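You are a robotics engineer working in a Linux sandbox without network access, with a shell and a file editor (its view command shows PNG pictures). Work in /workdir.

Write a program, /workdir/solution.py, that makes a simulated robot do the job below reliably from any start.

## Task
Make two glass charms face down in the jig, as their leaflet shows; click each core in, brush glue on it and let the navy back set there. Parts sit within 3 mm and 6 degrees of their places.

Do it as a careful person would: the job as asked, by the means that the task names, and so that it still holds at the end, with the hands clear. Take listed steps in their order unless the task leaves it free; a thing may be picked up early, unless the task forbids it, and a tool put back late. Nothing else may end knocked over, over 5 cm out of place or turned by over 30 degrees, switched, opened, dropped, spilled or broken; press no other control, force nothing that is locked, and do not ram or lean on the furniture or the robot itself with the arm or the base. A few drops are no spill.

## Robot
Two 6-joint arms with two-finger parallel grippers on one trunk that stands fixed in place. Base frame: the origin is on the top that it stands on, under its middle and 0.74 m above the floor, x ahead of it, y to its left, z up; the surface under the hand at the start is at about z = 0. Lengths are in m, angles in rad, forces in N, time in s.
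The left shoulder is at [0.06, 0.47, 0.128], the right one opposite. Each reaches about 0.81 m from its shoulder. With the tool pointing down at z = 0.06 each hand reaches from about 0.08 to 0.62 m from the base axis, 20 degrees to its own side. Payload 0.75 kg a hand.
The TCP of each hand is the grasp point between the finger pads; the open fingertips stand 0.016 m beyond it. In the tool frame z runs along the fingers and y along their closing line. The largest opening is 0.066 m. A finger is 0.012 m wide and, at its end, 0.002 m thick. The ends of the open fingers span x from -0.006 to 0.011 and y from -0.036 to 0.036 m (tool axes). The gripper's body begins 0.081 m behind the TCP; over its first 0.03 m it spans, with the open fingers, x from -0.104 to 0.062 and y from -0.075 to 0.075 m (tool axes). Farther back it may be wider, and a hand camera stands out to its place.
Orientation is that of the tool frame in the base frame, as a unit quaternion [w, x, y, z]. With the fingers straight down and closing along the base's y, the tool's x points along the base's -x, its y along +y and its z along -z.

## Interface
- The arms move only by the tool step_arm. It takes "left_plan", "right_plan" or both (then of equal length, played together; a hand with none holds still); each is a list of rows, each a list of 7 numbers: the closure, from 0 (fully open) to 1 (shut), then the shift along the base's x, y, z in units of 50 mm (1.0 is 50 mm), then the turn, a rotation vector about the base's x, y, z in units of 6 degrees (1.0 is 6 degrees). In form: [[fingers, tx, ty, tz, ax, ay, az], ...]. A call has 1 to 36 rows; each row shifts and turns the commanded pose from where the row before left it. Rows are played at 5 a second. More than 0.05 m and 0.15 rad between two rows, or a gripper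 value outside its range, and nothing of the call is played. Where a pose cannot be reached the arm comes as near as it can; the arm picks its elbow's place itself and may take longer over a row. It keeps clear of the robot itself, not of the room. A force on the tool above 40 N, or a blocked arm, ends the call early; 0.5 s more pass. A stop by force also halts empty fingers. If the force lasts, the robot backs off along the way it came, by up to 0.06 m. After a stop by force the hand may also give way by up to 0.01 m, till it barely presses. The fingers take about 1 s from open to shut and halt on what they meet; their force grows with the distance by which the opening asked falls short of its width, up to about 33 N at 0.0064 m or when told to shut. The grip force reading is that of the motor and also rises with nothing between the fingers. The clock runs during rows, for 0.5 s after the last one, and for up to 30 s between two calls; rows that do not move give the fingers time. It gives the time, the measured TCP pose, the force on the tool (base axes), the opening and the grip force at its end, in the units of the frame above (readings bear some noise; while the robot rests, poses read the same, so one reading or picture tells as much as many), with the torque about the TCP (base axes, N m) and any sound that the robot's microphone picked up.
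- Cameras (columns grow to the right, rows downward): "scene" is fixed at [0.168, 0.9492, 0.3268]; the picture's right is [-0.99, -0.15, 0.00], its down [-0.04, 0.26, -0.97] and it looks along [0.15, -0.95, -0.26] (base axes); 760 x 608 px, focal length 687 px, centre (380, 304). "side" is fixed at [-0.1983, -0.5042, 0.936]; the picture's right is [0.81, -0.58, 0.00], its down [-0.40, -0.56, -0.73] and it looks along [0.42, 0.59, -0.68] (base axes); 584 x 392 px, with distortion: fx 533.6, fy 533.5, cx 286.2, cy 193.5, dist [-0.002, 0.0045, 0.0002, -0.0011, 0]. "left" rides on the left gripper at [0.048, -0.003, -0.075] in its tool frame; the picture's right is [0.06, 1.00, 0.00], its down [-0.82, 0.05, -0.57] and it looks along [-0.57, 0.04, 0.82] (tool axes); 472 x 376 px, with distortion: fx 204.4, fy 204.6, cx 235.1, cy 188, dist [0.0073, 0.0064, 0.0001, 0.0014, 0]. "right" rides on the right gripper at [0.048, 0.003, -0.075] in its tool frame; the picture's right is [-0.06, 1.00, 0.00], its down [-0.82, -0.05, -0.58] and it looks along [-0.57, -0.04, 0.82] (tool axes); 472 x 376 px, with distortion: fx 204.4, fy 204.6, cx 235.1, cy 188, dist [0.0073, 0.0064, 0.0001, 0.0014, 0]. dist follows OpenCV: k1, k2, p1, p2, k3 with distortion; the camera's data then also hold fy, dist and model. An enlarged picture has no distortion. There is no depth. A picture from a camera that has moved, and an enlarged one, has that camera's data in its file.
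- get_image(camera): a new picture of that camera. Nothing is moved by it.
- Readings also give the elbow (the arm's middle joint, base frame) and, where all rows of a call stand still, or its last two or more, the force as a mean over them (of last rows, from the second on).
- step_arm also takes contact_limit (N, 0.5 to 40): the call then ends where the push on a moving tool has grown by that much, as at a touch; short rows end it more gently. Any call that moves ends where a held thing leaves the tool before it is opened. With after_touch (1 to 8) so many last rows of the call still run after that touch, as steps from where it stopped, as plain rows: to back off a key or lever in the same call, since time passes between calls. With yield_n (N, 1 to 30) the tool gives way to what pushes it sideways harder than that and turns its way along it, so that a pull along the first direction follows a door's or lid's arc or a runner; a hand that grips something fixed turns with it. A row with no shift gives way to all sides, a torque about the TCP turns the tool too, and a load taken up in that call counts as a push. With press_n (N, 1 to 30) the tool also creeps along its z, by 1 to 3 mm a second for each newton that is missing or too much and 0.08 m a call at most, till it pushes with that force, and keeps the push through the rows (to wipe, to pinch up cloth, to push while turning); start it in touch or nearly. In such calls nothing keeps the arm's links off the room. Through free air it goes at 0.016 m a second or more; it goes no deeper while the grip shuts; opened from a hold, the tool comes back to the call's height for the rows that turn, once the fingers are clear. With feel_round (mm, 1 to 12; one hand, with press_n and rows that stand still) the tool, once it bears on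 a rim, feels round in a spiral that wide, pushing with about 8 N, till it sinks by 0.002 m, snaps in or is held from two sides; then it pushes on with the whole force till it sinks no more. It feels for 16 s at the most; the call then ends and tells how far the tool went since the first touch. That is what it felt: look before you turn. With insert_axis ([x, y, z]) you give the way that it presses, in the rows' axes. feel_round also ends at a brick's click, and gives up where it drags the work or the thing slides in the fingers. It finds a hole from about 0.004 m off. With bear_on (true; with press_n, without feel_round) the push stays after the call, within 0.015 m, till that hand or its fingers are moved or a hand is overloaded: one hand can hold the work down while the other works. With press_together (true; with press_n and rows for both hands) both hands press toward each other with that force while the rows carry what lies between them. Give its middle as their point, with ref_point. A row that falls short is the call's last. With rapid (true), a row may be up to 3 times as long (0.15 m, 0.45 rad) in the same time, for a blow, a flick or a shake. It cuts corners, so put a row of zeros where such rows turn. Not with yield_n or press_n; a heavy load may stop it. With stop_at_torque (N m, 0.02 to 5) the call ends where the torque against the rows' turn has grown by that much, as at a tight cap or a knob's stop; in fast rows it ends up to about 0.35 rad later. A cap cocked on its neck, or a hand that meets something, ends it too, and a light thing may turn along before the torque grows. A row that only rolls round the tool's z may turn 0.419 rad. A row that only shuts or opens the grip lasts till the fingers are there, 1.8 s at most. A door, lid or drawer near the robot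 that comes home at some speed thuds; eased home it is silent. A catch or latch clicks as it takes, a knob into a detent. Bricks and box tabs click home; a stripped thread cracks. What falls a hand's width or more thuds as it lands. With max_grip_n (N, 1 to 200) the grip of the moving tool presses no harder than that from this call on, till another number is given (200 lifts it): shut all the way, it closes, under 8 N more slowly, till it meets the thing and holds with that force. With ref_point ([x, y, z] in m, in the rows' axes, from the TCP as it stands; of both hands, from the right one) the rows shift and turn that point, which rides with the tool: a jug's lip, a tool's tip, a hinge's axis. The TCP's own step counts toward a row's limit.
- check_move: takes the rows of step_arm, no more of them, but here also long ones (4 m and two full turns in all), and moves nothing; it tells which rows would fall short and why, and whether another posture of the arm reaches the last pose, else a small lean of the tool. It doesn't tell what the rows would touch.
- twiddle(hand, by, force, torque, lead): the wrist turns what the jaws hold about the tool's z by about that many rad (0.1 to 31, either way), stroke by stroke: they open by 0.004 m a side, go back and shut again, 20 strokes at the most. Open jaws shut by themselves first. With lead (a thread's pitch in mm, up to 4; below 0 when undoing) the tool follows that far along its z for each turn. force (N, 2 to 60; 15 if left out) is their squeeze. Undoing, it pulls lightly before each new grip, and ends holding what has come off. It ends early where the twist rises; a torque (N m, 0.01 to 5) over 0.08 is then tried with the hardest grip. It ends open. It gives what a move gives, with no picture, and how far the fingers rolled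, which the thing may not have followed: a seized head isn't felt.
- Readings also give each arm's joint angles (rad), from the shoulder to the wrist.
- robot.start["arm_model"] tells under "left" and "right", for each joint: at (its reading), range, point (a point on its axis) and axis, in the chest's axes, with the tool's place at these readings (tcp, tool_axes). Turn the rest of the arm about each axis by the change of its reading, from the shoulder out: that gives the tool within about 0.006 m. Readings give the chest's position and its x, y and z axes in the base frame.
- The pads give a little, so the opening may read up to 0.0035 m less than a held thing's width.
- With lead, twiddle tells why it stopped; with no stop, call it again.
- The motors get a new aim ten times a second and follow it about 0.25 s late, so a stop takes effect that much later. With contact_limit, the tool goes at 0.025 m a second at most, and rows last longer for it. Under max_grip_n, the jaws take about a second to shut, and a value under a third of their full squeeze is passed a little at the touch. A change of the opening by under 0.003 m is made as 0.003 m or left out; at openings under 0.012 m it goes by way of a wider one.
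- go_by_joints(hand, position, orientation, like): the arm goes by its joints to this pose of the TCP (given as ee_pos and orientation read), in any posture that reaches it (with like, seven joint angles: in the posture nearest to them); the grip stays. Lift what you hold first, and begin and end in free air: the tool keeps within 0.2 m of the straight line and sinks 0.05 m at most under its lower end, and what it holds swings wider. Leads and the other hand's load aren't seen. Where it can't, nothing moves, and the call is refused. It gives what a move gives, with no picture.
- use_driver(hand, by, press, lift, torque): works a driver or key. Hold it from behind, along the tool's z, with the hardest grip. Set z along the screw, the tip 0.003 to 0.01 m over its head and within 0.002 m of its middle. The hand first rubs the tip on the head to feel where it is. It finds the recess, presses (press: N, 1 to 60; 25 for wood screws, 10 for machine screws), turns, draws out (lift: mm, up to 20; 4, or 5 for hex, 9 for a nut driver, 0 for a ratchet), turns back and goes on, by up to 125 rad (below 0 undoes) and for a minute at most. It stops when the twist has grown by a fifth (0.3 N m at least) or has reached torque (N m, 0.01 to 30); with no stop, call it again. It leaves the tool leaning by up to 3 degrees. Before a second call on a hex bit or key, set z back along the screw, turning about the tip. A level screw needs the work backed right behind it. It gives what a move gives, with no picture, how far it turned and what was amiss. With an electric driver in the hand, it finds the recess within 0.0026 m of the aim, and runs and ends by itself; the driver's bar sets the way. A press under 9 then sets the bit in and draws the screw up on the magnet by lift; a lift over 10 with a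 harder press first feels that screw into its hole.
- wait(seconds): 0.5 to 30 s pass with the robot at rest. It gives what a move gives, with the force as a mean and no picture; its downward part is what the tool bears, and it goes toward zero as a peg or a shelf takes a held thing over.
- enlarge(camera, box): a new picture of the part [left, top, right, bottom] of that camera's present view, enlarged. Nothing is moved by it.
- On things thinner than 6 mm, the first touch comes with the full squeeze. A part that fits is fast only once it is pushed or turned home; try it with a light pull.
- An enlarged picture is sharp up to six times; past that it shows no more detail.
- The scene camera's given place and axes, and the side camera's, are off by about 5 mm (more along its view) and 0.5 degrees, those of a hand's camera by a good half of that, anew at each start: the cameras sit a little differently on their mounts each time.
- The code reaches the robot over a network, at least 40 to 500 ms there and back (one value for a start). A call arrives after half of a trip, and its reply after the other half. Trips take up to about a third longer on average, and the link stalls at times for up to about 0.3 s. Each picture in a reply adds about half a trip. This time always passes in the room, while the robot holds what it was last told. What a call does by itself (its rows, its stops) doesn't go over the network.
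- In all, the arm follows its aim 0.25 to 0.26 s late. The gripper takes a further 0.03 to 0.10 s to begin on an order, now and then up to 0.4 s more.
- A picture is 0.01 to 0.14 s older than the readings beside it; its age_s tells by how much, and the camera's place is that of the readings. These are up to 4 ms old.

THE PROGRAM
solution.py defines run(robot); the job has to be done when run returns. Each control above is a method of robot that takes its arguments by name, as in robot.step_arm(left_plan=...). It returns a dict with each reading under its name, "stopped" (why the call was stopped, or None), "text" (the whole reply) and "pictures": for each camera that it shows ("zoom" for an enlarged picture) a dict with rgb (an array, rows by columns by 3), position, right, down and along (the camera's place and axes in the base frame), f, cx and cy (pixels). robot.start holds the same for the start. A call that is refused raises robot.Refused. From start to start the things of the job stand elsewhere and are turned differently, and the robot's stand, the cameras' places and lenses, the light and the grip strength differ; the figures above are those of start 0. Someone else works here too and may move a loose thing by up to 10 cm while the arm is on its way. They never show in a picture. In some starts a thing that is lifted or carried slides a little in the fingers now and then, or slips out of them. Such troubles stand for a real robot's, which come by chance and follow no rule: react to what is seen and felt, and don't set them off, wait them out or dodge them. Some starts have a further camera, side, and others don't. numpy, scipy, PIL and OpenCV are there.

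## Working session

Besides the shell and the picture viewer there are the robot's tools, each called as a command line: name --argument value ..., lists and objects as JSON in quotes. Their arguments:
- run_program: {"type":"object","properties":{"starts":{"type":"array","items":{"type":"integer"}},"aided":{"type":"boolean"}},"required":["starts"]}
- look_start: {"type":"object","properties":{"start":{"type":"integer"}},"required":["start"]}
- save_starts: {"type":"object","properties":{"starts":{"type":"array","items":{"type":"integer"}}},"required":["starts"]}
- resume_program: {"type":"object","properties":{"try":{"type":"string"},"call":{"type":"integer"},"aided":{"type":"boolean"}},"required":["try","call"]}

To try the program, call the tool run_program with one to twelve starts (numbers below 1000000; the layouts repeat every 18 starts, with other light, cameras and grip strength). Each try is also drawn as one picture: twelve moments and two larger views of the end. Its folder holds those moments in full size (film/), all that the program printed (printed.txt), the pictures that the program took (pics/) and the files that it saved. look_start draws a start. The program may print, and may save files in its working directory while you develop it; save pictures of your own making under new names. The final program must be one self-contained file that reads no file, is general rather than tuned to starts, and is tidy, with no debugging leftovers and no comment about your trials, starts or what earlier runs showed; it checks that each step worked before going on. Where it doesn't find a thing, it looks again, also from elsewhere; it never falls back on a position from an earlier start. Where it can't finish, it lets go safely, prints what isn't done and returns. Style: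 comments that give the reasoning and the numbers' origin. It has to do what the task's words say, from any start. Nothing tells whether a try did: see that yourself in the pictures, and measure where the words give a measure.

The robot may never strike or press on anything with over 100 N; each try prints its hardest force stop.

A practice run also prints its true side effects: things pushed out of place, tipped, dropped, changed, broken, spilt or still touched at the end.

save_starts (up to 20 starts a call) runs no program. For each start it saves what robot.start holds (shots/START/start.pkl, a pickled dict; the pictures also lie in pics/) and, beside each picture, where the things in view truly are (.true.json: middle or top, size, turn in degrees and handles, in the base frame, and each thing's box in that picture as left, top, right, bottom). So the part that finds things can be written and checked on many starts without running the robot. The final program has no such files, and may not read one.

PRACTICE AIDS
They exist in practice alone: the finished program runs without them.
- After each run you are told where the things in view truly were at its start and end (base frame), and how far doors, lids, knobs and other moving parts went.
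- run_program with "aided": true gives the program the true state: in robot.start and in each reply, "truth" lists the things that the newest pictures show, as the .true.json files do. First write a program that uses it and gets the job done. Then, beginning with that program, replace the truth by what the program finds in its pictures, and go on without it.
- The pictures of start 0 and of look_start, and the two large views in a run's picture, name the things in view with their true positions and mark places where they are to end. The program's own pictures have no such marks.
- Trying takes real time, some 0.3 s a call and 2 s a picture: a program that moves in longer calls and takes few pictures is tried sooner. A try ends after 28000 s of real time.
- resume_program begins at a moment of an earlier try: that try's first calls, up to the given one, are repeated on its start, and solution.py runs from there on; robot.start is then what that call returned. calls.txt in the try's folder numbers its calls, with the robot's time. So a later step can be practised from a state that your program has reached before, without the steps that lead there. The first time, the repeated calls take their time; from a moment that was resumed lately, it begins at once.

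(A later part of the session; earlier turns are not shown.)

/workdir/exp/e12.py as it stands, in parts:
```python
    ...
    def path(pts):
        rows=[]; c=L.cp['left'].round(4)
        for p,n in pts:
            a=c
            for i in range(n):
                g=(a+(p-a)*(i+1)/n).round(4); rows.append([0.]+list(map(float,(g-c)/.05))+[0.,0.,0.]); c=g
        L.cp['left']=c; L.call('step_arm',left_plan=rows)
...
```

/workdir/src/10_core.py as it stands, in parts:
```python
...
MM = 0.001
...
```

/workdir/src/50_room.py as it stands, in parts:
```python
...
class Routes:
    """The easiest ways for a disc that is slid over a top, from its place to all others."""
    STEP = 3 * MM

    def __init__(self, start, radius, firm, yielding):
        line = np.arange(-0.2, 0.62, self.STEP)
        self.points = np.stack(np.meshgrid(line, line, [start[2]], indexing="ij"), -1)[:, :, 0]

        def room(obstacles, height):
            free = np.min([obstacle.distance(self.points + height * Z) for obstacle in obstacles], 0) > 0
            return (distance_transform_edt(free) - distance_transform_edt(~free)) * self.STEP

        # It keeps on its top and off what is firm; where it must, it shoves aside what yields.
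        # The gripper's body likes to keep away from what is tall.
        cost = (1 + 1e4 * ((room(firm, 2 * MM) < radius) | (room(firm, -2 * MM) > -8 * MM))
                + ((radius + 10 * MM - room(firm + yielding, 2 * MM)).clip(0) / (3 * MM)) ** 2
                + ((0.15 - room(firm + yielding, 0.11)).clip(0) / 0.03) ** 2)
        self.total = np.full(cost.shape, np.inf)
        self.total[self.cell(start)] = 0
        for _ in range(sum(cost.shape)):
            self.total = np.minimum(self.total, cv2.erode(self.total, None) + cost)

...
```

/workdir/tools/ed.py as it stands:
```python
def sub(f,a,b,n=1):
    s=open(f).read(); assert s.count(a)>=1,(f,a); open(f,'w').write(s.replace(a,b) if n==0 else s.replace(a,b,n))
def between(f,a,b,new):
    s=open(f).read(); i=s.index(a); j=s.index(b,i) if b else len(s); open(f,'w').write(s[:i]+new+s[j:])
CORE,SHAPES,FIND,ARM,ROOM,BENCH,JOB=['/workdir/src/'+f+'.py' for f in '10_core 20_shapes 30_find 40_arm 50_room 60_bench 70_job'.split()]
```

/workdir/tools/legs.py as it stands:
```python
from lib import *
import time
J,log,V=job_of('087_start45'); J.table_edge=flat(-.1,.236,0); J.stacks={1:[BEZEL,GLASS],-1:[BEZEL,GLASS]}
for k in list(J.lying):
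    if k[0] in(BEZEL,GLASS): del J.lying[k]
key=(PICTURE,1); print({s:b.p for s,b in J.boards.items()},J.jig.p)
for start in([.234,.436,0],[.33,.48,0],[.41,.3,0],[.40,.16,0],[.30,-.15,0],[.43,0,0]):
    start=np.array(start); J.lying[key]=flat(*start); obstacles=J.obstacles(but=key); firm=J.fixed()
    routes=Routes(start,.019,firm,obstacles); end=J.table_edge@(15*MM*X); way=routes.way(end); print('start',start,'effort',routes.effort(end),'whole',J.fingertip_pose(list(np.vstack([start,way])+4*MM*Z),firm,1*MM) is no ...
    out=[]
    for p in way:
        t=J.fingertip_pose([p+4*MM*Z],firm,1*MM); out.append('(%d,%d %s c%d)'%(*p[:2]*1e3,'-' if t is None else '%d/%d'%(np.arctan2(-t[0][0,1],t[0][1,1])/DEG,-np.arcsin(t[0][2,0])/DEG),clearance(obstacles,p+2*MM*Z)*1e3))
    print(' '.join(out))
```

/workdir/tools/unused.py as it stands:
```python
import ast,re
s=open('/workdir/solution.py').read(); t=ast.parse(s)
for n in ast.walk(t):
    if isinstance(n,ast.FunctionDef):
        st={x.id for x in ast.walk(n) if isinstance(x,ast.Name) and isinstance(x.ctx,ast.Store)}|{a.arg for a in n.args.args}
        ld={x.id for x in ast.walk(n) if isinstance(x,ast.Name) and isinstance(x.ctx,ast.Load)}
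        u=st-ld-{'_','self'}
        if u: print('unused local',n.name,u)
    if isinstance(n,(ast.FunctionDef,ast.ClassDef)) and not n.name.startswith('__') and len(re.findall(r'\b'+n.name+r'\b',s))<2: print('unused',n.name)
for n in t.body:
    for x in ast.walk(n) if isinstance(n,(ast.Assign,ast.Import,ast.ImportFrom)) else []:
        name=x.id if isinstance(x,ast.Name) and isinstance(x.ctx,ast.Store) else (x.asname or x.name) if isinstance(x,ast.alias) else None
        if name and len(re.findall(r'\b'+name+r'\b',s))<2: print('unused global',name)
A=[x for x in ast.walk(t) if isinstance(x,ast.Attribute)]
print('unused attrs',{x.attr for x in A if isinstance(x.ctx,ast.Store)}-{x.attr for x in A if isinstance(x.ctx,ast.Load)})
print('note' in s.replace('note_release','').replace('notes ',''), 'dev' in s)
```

```bash
cd /workdir && python - <<'E'
import sys; sys.path.insert(0,'tools')
from ed import *
sub(ROOM,'''        cost = (1 + 1e4 * ((room(firm, 2 * MM) < radius) | (room(firm, -2 * MM) > -8 * MM))
''','''        off_top = (room(firm, -2 * MM) > -8 * MM) | (np.abs(self.points[..., 1] - 0.18) > self.HALF_WIDTH)
        cost = (1 + 1e4 * ((room(firm, 2 * MM) < radius) | off_top)
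''')
sub(ROOM,'''    STEP = 3 * MM

''','''    STEP = 3 * MM
    HALF_WIDTH = 0.32     # of this job's part of the table; the things of other jobs lie beyond

''')
E
sed -i 's/for p in way:/for p in way[::2]:/; s/clearance(obstacles,p+2\*MM\*Z)/clearance(obstacles[1:],p+2*MM*Z)/' tools/legs.py; python tools/legs.py
```

```text
{1: array([0.26, 0.33, 0.  ]), -1: array([ 0.31, -0.03,  0.  ])} [0.29 0.16 0.  ]
start [0.23 0.44 0.  ] effort 991.5393295088712 whole False
(228,431 -12/0 c30) (205,424 -17/-10 c29) (181,418 -23/-20 c28) (157,411 -31/-29 c27) (133,396 -45/-35 c18) (113,373 -61/-29 c24) (114,349 -65/-20 c28) (119,325 -67/-5 c28) (117,301 -71/0 c36) (94,277 -80/0 c64) (70,253 -87/0 c93) (46,235 -93/0 c120) (22,235 -99/0 c144) (-1,235 -104/0 c159) (-25,235 -110/0 c166) (-49,235 -115/0 c175) (-73,235 -119/0 c186)
start [0.33 0.48 0.  ] effort 1046.1897146879626 whole False
(324,474 0/0 c50) (301,451 -4/0 c33) (277,441 -7/0 c29) (253,435 -10/0 c29) (229,430 -13/0 c29) (205,424 -17/-10 c29) (181,418 -23/-20 c28) (157,411 -31/-29 c27) (133,396 -45/-35 c18) (113,373 -61/-29 c24) (114,349 -65/-20 c28) (119,325 -67/-5 c28) (117,301 -71/0 c36) (94,277 -80/0 c64) (70,253 -87/0 c93) (46,235 -93/0 c120) (22,235 -99/0 c144) (-1,235 -104/0 c159) (-25,235 -110/0 c166) (-49,235 -115/0 c175) (-73,235 -119/0 c186)
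start [0.41 0.3  0.  ] effort 994.2735071891226 whole False
(415,291 -26/0 c38) (418,268 -29/0 c46) (418,244 -32/0 c61) (418,220 -34/0 c68) (418,196 -37/0 c68) (418,172 -39/0 c68) (418,148 -41/0 c68) (418,124 -44/0 c68) (418,100 -45/0 c53) (433,76 -46/0 c36) (449,52 -62/0 c39) (462,28 -47/10 c30) (468,4 -48/14 c24) (469,-19 -50/20 c24) (471,-43 -51/25 c22) (471,-67 -52/29 c22) (462,-91 -54/34 c30) (439,-115 -57/35 c27) (415,-137 -59/39 c44) (391,-139 -61/35 c43) (367,-139 -63/35 c41) (343,-139 -65/29 c38) (319,-139 -66/24 c35) (295,-139 -68/25 c32) (271,-139 -70/20 c29) (247,-139 -72/20 c26) (223,-139 -75/20 c23) (199,-137 -77/14 c25) (177,-115 -78/10 c36) (175,-91 -78/0 c35) (175,-67 -77/0 c32) (174,-43 -77/0 c29) (172,-19 -77/0 c29) (169,4 -76/0 c29) (171,28 -75/0 c26) (175,52 -74/0 c37) (164,76 -75/0 c63) (142,100 -77/0 c95) (118,124 -80/0 c112) (94,148 -83/0 c116) (70,172 -88/0 c120) (46,196 -92/0 c130) (22,219 -98/0 c147) (-1,234 -104/0 c159) (-25,235 -110/0 c166) (-49,235 -115/0 c175) (-73,235 -119/0 c186)
start [0.4  0.16 0.  ] effort 947.2735071891227 whole False
(411,147 -42/0 c73) (417,124 -44/0 c68) (418,100 -45/0 c53) (433,76 -46/0 c36) (449,52 -62/0 c39) (462,28 -47/10 c30) (468,4 -48/14 c24) (469,-19 -50/20 c24) (471,-43 -51/25 c22) (471,-67 -52/29 c22) (462,-91 -54/34 c30) (439,-115 -57/35 c27) (415,-137 -59/39 c44) (391,-139 -61/35 c43) (367,-139 -63/35 c41) (343,-139 -65/29 c38) (319,-139 -66/24 c35) (295,-139 -68/25 c32) (271,-139 -70/20 c29) (247,-139 -72/20 c26) (223,-139 -75/20 c23) (199,-137 -77/14 c25) (177,-115 -78/10 c36) (175,-91 -78/0 c35) (175,-67 -77/0 c32) (174,-43 -77/0 c29) (172,-19 -77/0 c29) (169,4 -76/0 c29) (171,28 -75/0 c26) (175,52 -74/0 c37) (164,76 -75/0 c63) (142,100 -77/0 c95) (118,124 -80/0 c112) (94,148 -83/0 c116) (70,172 -88/0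 c120) (46,196 -92/0 c130) (22,219 -98/0 c147) (-1,234 -104/0 c159) (-25,235 -110/0 c166) (-49,235 -115/0 c175) (-73,235 -119/0 c186)
start [ 0.3  -0.15  0.  ] effort 20235.864271190523 whole True
(294,-143 -69/25 c35) (271,-140 -70/20 c29) (247,-139 -72/20 c26) (223,-139 -75/20 c23) (199,-137 -77/14 c25) (177,-115 -78/10 c36) (175,-91 -78/0 c35) (175,-67 -77/0 c32) (174,-43 -77/0 c29) (172,-19 -77/0 c29) (169,4 -76/0 c29) (171,28 -75/0 c26) (175,52 -74/0 c37) (164,76 -75/0 c63) (142,100 -77/0 c95) (118,124 -80/0 c112) (94,148 -83/0 c116) (70,172 -88/0 c120) (46,196 -92/0 c130) (22,219 -98/0 c147) (-1,234 -104/0 c159) (-25,235 -110/0 c166) (-49,235 -115/0 c175) (-73,235 -119/0 c186)
start [0.43 0.   0.  ] effort 905.1295883819485 whole False
(439,-8 -51/14 c21) (462,-31 -51/20 c30) (471,-55 -51/29 c22) (470,-79 -53/35 c23) (450,-103 -55/35 c26) (427,-127 -58/39 c36) (403,-139 -60/35 c45) (379,-139 -62/35 c42) (355,-139 -64/29 c39) (331,-139 -66/29 c36) (307,-139 -67/24 c33) (283,-139 -69/25 c30) (259,-139 -71/20 c27) (235,-139 -73/20 c24) (211,-139 -76/20 c22) (187,-127 -78/14 c28) (175,-103 -78/5 c36) (175,-79 -78/0 c34) (175,-55 -77/0 c31) (174,-31 -77/0 c28) (171,-7 -76/0 c28) (169,16 -76/0 c28) (175,40 -74/0 c28) (171,64 -74/0 c49) (153,88 -76/0 c79) (130,112 -78/0 c112) (106,136 -82/0 c113) (82,160 -85/0 c119) (58,184 -90/0 c124) (34,208 -95/0 c138) (10,230 -101/0 c156) (-13,234 -107/0 c162) (-37,235 -112/0 c170) (-61,235 -117/0 c180) (-85,236 -121/0 c191)
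```

```bash
cd /workdir && grep -n -A22 "spun core 1" runs/087_start54/log.txt | cut -c1-170; grep -n "print" runs/087_start{48,6}/log.txt | cut -c1-100 | awk '{printf "%s %s %s | ",$1,$(NF-1),$NF}'
```

```text
83:292 ! spun core 1 159
84-305   examine core [310.21 395.25  20.63] 3 1.0 
85-305   print 0.9 -160
86-309 core 1 [ 0.05  0.19 -0.42] 1.0 yaw -17 lean -3
87-312    pick [ 0.39  0.23 -0.4 ]
88-318    held [-0.07  0.18  0.77] -2.1 0.92
89-318    nest [ 0.14 -0.    0.32] 0.77 [0.48 0.2 ] 0.95
90-318   print 0.71 0
91-324    lay [ 0.4   0.37 -9.61]
92-329    nest [ 0.01  0.01 -0.05] 0.93 [-0.02  0.37] 0.77
93-329    in bezel 0.89 0.89
94-329   print 0.73 -7
95-329    inspect tab 0 0 TRUE bra(344,201 y-87 t0 z28) gla(335,201 y-89 t0 z23) pic(335,200 y-91 t0 z24) ink(335,200 y-97 t0 z29)
96-329    disc at [-0.18 -0.17  0.  ] 0
97-329    tab 3
98-337   click 18 [ 1.93 -1.36 -1.47]
99-343 core -1 [0.62 0.5  0.45] 0.96 yaw -48 lean 30
100-350    pick [-0.31  0.3   0.65]
101-352 ! spun core -1 114
102-365   examine core [420.05 -84.55  18.48] 4 1.0 
103-365   print 0.54 -115
104-368 core -1 [-0.06 -0.56 -0.47] 0.9 yaw -58 lean 32
105-372    pick [-0.12  0.29 -0.01]
runs/087_start48/log.txt:177:504 0.92 16 | runs/087_start48/log.txt:189:541 0.46 -11 | runs/087_start48/log.txt:194:554 0.7 1 | runs/087_start48/log.txt:198:562 0.7 2 | runs/087_start48/log.txt:207:598 0.77 111 | runs/087_start48/log.txt:212:610 0.62 0 | runs/087_start48/log.txt:215:613 0.58 0 | runs/087_start48/log.txt:219:622 0.65 0 | runs/087_start6/log.txt:80:294 0.82 -12 | runs/087_start6/log.txt:85:308 0.63 1 | runs/087_start6/log.txt:88:311 0.58 -1 | runs/087_start6/log.txt:92:320 0.67 0 | runs/087_start6/log.txt:101:354 0.72 -96 | runs/087_start6/log.txt:106:368 0.51 0 | runs/087_start6/log.txt:109:371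 0.51 0 | runs/087_start6/log.txt:113:380 0.64 0 | 
```

```bash
cd /workdir && wc -l src/*.py && cat fin.sh mk.sh && ls runs | tail -5
```

```text
    10 src/00_doc.py
   401 src/10_core.py
   227 src/20_shapes.py
   259 src/30_find.py
   172 src/40_arm.py
   121 src/50_room.py
   367 src/60_bench.py
   764 src/70_job.py
     4 src/80_run.py
  2325 total
#!/bin/bash
# the final program: the sources without their development lines
cd /workdir; cat src/[0-8]*.py | grep -v '# dev$' > solution.py; python -m py_compile solution.py && echo built $(wc -l < solution.py) lines
awk 'length>120{print "long",NR,length}' solution.py | tr '\n' ' '; python tools/unused.py
#!/bin/bash
# usage: mk.sh exp/file.py   -> solution.py = src + dev wrapper + experiment
cd /workdir; cat src/[1-8]*.py tools/dev.py "$@" > solution.py; python -m py_compile solution.py && echo built
087_start35
087_start45
087_start48
087_start54
087_start6
```

```bash
cd /workdir && cat src/00_doc.py src/10_core.py
```

```text
"""Makes two glass charms face down in their jig.

The leaflet's order is: bezel, glass, picture, core (clicked in), glue, navy back.

The left arm does it all, guided by its own camera. The parts have only a millimetre of play,
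while the arm's readings are off by several millimetres and degrees. So the program first looks
at the jig from many sides and learns those errors. From then on it finds each thing by fitting
its edges in a close picture, and looks again after each step. A step that didn't work is begun
anew: a fallen part is searched for, turned over if need be, and picked up again.
"""
from itertools import product

import cv2
import numpy as np
from scipy.ndimage import distance_transform_edt, gaussian_filter1d, maximum_filter1d, uniform_filter1d
from scipy.spatial.transform import Rotation

MM = 0.001
DEG = np.pi / 180
X, Y, Z = np.eye(3)


# ---------------------------------------------------------------- geometry

def unit(v):
    v = np.asarray(v, float)
    return v / np.linalg.norm(v, axis=-1, keepdims=True)


def wrap(angle):
    return (angle + np.pi) % (2 * np.pi) - np.pi


def turn(vector):
    """The rotation matrix of a rotation vector."""
    return cv2.Rodrigues(np.array(vector, float))[0]


def turn_between(first, second):
    """The rotation vector, in base axes, that takes one orientation to another."""
    return Rotation.from_matrix(second @ first.T).as_rotvec()


class Pose:
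    """A frame: the orientation R and the origin p. `a @ b` chains frames or maps points."""

    def __init__(self, R=np.eye(3), p=(0, 0, 0)):
        self.R, self.p = R, np.array(p, float)

    def __matmul__(self, other):
        if isinstance(other, Pose):
            return Pose(self.R @ other.R, self.R @ other.p + self.p)
        return np.asarray(other) @ self.R.T + self.p

    def inverse(self):
        return Pose(self.R.T, -self.R.T @ self.p)

    def shifted(self, by):
        return Pose(self.R, self.p + by)

    def nudged(self, x):
        """Shifted by x[:3] and turned about its own origin by x[3:], both in base axes."""
        return Pose(turn(x[3:]) @ self.R, self.p + x[:3])

    @property
    def yaw(self):
        return np.arctan2(self.R[1, 0], self.R[0, 0])

    @property
    def slant(self):
        return np.arccos(np.clip(self.R[2, 2], -1, 1))


def flat(x, y, z, yaw=0.0):
    return Pose(turn(Z * yaw), (x, y, z))


def pointing(yaw, lean):
    """The tool's orientation: fingers down, leaning by `lean` toward the heading `yaw`.

    The closing line stays level, and the hand camera is on the side opposite to `yaw`.
    """
    return turn(Z * yaw) @ turn(-Y * lean) @ np.diag([-1.0, 1, -1])


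def least_squares(misfit, sigma, softness, start=None, rounds=5):
    """Gauss-Newton with a prior of width `sigma` about zero.

    Misfits beyond `softness` count less and less (Cauchy), as they are mostly wrong matches.
    """
    sigma = np.asarray(sigma, float)
    x = np.zeros(len(sigma)) if start is None else start / sigma
    for _ in range(rounds):
        r = misfit(x * sigma)
        J = np.stack([misfit((x + 1e-3 * e) * sigma) - r for e in np.eye(len(x))], 1) / 1e-3
        step = np.zeros(len(x))
        for _ in range(3):
            w = 1 / (1 + ((r + J @ step) / softness) ** 2) / softness ** 2
            H = J.T @ (w[:, None] * J) + np.eye(len(x))
            step = -np.linalg.solve(H, J.T @ (w * r) + x)
        x = x + step
    return x * sigma


class Chain:
    """The six joints of an arm, from robot.start["arm_model"]."""

    def __init__(self, start, hand):
        model, chest = start["arm_model"][hand], np.array(start["chest position"])
        ranges = np.array(model["range"])
        self.used = ranges[:, 1] > ranges[:, 0]
        self.low, self.high = ranges[self.used].T
        self.at = np.array(model["at"])[self.used]
        self.points = np.array(model["point"])[self.used] + chest
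        self.axes = unit(np.array(model["axis"])[self.used])
        self.tool = Pose(Rotation.from_matrix(np.array(model["tool_axes"]).T).as_matrix(),
                         model["tcp"] + chest)

    def links(self, q):
        """The tool's pose, and each joint's axis and point, at the angles q."""
        frame, axes, points = Pose(), [], []
        for axis, point, angle in zip(self.axes, self.points, q - self.at):
            axes.append(frame.R @ axis)
            points.append(frame @ point)
            R = turn(axis * angle)
            frame = frame @ Pose(R, point - R @ point)
        return frame @ self.tool, np.array(axes), np.array(points)

    def forward(self, q):
        return self.links(q)[0]

    def inverse(self, goal, q):
        """The angles near q that put the tool at `goal`, or None if there are none."""
        q = np.array(q, float)
        for _ in range(40):
            tool, axes, points = self.links(q)
            error = np.r_[goal.p - tool.p, turn_between(tool.R, goal.R)]
            if np.abs(error).max() < 1e-6:
                return q
            J = np.vstack([np.cross(axes, tool.p - points).T, axes.T])
            step = np.linalg.solve(J.T @ J + 1e-6 * np.eye(6), J.T @ error)
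            q += step / max(1, np.abs(step).max() / 0.3)
        return None

    def refined(self, tool, q):
        """Read angles are rounded more coarsely than the read pose; this makes them agree."""
        finer = self.inverse(tool, q)
        return q if finer is None else finer


class Model:
    """Where the hand and its camera truly are when the motors read certain angles.

    The readings are wrong by a constant angle at each joint, the arm's foot isn't quite level
    and the camera sits a little off its mount. `errors` holds the camera's shift and turn (6),
    the angles of joints 2 to 6 and the foot's tilt (2). An error of joint 1 would turn
    everything alike, so it doesn't matter.
    """
    # The robot's description gives about 3 mm and 0.3 degrees for the camera, and up to
    # 6 degrees for the hand; most of that arises in the three light wrist joints.
    SPREAD = np.r_[[3 * MM] * 3, [0.4 * DEG] * 3, [0.4 * DEG] * 2, [3 * DEG] * 3, [0.5 * DEG] * 2]

    def __init__(self, start):
        self.chain = Chain(start, "left")
        self.given_mount = self.chain.tool.inverse() @ given_pose(start["pictures"]["left"])
        self.set(np.zeros(len(self.SPREAD)))

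    def set(self, errors):
        pivot, tilt = self.chain.points[0], turn([*errors[11:13], 0])
        self.mount = self.given_mount.nudged(errors[:6])
        self.offsets = np.r_[0, errors[6:11]]
        self.foot = Pose(tilt, pivot - tilt @ pivot)

    def hand(self, q):
        return self.foot @ self.chain.forward(q + self.offsets)

    def camera(self, q):
        return self.hand(q) @ self.mount


def given_pose(picture):
    axes = np.array([picture["right"], picture["down"], picture["along"]]).T
    return Pose(Rotation.from_matrix(axes).as_matrix(), picture["position"])


# ---------------------------------------------------------------- pictures

def box_around(whole, camera, point, width):
    """The part of a camera's whole picture that shows so wide a stretch around a point."""
    size, local = np.array(np.shape(whole["rgb"])[1::-1], float), camera.inverse() @ point
    box = size * np.clip(whole["f"] * width / local[2] / size[1], 1 / 6, 1)
    middle = [whole["cx"], whole["cy"]] + whole["f"] * local[:2] / local[2]
    corner = np.clip(middle - box / 2, 0, size - box)
    return np.r_[corner, corner + box].tolist()


class Photo:
    """One picture, less its lens's distortion and some of its grain."""

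    def __init__(self, picture):
        self.f = picture["f"]
        # The given centre counts from the picture's corner, arrays from the first pixel's middle.
        self.centre = np.array([picture["cx"], picture["cy"]]) - 0.5
        rgb = np.asarray(picture["rgb"])
        if "dist" in picture:
            lens = np.array([[self.f, 0, self.centre[0]], [0, self.f, self.centre[1]], [0, 0, 1]])
            given = lens.copy()
            given[1, 1] = picture["fy"]
            rgb = cv2.undistort(rgb, given, np.array(picture["dist"], float), None, lens)
        self.rgb = cv2.GaussianBlur(rgb.astype(np.float32), (0, 0), 0.9)
        self.size = np.array(rgb.shape[1::-1])

    def pixels(self, camera, points):
        local = (points - camera.p) @ camera.R
        return self.centre + self.f * local[..., :2] / np.maximum(local[..., 2:], 5 * MM)

    def sample(self, uv):
        uv = uv.astype(np.float32)
        return cv2.remap(self.rgb, uv[..., 0], uv[..., 1], cv2.INTER_CUBIC,
                         borderMode=cv2.BORDER_REPLICATE).clip(0, 255)

    def inside(self, uv, margin=8):
        return ((uv > margin) & (uv < self.size - 1 - margin)).all(-1)


class SceneView(Photo):
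    """A picture of the fixed camera, whose place is reckoned in the frame of what it looks at."""

    def __init__(self, picture, frame):
        super().__init__(picture)
        self.camera, self.free = frame.inverse() @ given_pose(picture), self.inside


class View(Photo):
    """A picture of the hand camera, with the joint angles and the opening it was taken at."""

    def __init__(self, picture, model, q, gap):
        super().__init__(picture)
        self.model, self.gap = model, gap
        self.q = model.chain.refined(given_pose(picture) @ model.given_mount.inverse(), q)

    @property
    def camera(self):
        return self.model.camera(self.q)

    def free(self, uv, margin=1.5 * MM):
        """Which of these pixels lie in the picture and are not behind a finger."""
        free = self.inside(uv)
        for side in (-1, 1):
            corners = self.pixels(self.model.mount, finger_corners(side, self.gap))
            # The finger fills the angle that its three outline edges enclose.
            middle, hidden = (corners[0] + corners[3]) / 2, True
            for a, b in zip(corners[:-1], corners[1:]):
                across = unit([b[1] - a[1], a[0] - b[0]])
                across *= np.sign((middle - a) @ across)
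                hidden = hidden & ((uv - a) @ across > -margin * self.f / 0.1)
            free &= ~hidden
        return free


class Outline:
    """Points on the edges of a thing, in its own frame.

    Each has the edge's direction, a direction across it, and the change of log colour
    expected when crossing that way (zero for any change). Such ratios don't depend on
    exposure or colour cast.
    """

    def __init__(self, points, along, across, change):
        self.columns = [np.broadcast_to(np.array(c, float), np.shape(points))
                        for c in (points, along, across, change)]
        self.points, self.along, self.across, self.change = self.columns

    def __add__(self, other):
        return Outline(*map(np.concatenate, zip(self.columns, other.columns)))

    def __getitem__(self, chosen):
        return Outline(*(column[chosen] for column in self.columns))

    def __len__(self):
        return len(self.points)

    def placed(self, pose):
        return Outline(pose @ self.points, self.along @ pose.R.T, self.across @ pose.R.T, self.change)

    def facing(self, eye):
        """How much the wall under each point faces the eye, from -1 to 1."""
        return (unit(eye - self.points) * self.across).sum(1)


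def spokes(count):
    angles = np.arange(count) * 2 * np.pi / count
    return np.stack([np.cos(angles), np.sin(angles), 0 * angles], 1)


def circle(radius, z, change, count=72):
    out = spokes(count)
    return Outline(radius * out + z * Z, np.cross(Z, out), out, change)


def segment(a, b, across, change, count):
    share = np.linspace(0.1, 0.9, count)[:, None]
    return Outline(a + share * (b - a), unit(b - a), across, change)


class Matches:
    """For each point of an outline, the edge that a picture shows within `reach` pixels."""
    FAINT = 0.045     # a relative change of colour that mere grain can make

    def __init__(self, view, camera, outline, reach, masked=True):
        uv = view.pixels(camera, outline.points)
        seen = view.free(uv) if masked else view.inside(uv)
        if seen.sum() < 6:
            raise Unseen()
        outline, uv = outline[seen], uv[seen]
        along = unit(view.pixels(camera, outline.points + 1e-4 * outline.along) - uv)
        normals = along[:, ::-1] * [1, -1]
        across = view.pixels(camera, outline.points + 1e-4 * outline.across) - uv
        normals *= np.where((normals * across).sum(1) < 0, -1, 1)[:, None]
        steps = np.arange(-reach - 1.5, reach + 1.6, 0.5)
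        line = uv[:, None] + steps[:, None] * normals[:, None]
        # Averaging along the edge takes out the grain.
        colours = sum(view.sample(line + k * along[:, None]) for k in (-1.5, 0, 1.5)) / 3
        level = uniform_filter1d(colours, 17, axis=1, mode="nearest")[:, 2:-2] + 10
        change = (colours[:, 4:] - colours[:, :-4]) / level
        length = np.linalg.norm(outline.change, axis=1)[:, None]
        score = np.where(length > 0, (change * outline.change[:, None]).sum(2) / (length + 1e-9),
                         0.6 * np.linalg.norm(change, axis=2))
        steps = steps[2:-2]
        peak = (score[:, 1:-1] >= score[:, :-2]) & (score[:, 1:-1] >= score[:, 2:])
        weighed = score[:, 1:-1] * peak * np.exp(-0.5 * (steps[1:-1] / reach) ** 2)
        k, rows = weighed.argmax(1) + 1, np.arange(len(uv))
        before, best, after = (score[rows, k + i] for i in (-1, 0, 1))
        self.found = weighed.max(1) > self.FAINT
        self.shift = self.found * (steps[k] + 0.25 * (before - after) / np.minimum(before - 2 * best + after, -1e-9))
        self.view, self.points, self.uv, self.normals = view, outline.points, uv, normals
        self.steps, self.profile = steps, score.clip(0)

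    def moved(self, camera):
        """How many pixels the points move across their edges with another pose of the camera."""
        return ((self.view.pixels(camera, self.points) - self.uv) * self.normals).sum(1)

    def misfit(self, camera):
        return (self.moved(camera) - self.shift) * self.found

    def votes(self, moved, blur, contrast):
        """For each row of point shifts, the sum of the edge strengths that they land on."""
        profile = maximum_filter1d(np.tanh(self.profile / contrast), 1 + 2 * int(blur), axis=1)
        profile = np.pad(gaussian_filter1d(profile, blur, axis=1), ((0, 0), (1, 1)))
        at = np.clip(np.round((moved - self.steps[0]) * 2).astype(int) + 1, 0, profile.shape[1] - 1)
        return profile[np.arange(len(profile)), at].sum(1)


class Unseen(Exception):
    """Too little of an outline lies in a picture."""


def spread(across, up, tilt, yaw=0.0):
    """How far off a guess may be: mm sideways and up, degrees of tilt and of turn."""
    return np.array([across * MM, across * MM, up * MM, tilt * DEG, tilt * DEG, yaw * DEG]) + 1e-6


class Fit:
    """The pose near `guess` at which a thing's outline lies on the edges in the views.

    `outline` gives the edges that are sharp from an eye's place. Many trial poses vote first,
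    so that a pattern or a neighbour's edge can't lead astray; least squares then finish.
    `support` is the share of the outline that has an edge at the end. Edges of more than
    `contrast` count alike.
    """
    TRIALS = np.random.default_rng(0).normal(size=(2500, 6))

    def __init__(self, views, outline, guess, doubt, axes=np.eye(3), contrast=0.2):
        self.cameras, self.pose, self.support, self.matches = [v.camera for v in views], guess, 0.0, []
        self.views, self.outline, self.contrast = views, outline, contrast
        basis = np.kron(np.eye(2), axes) * doubt
        self.posed = lambda x: guess.nudged(basis @ x)
        try:
            x = self.vote(self.vote(self.vote(np.zeros(6), 1), 0.35), 0.12)
            for reach in (4, 2.5):
                self.match(x, reach)
                x = least_squares(self.misfit, np.ones(6), reach / 4, x, 2)
        except Unseen:
            return
        self.pose = self.posed(x)
        self.on_edge = np.concatenate([m.found for m in self.matches]) & (np.abs(self.misfit(x)) < 1.2)
        self.support = self.on_edge.mean()

    def eyes(self, x):
        back = self.posed(x).inverse()
        return [back @ camera for camera in self.cameras]

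    def match(self, x, reach):
        self.matches = [Matches(view, eye, self.outline(eye.p), reach) for view, eye in zip(self.views, self.eyes(x))]

    def misfit(self, x):
        return np.concatenate([m.misfit(eye) for m, eye in zip(self.matches, self.eyes(x))])

    def vote(self, x, width):
        def slopes():
            ahead = [self.eyes(x + 0.01 * e) for e in np.eye(6)]
            return [np.stack([m.moved(eyes[i]) for eyes in ahead]) / 0.01 for i, m in enumerate(self.matches)]
        self.match(x, 1)
        scatter = width * max(np.linalg.norm(s, axis=0).max() for s in slopes())
        if scatter < 0.7:
            return x
        self.match(x, np.ceil(2.5 * scatter) + 1)
        trials = width * self.TRIALS
        votes = sum(m.votes(trials @ s, max(scatter / 4, 1), self.contrast) for m, s in zip(self.matches, slopes()))
        votes /= sum(len(m.points) for m in self.matches)
        return x + trials[np.argmax(votes - 0.008 * ((x + trials) ** 2).sum(1))]
```

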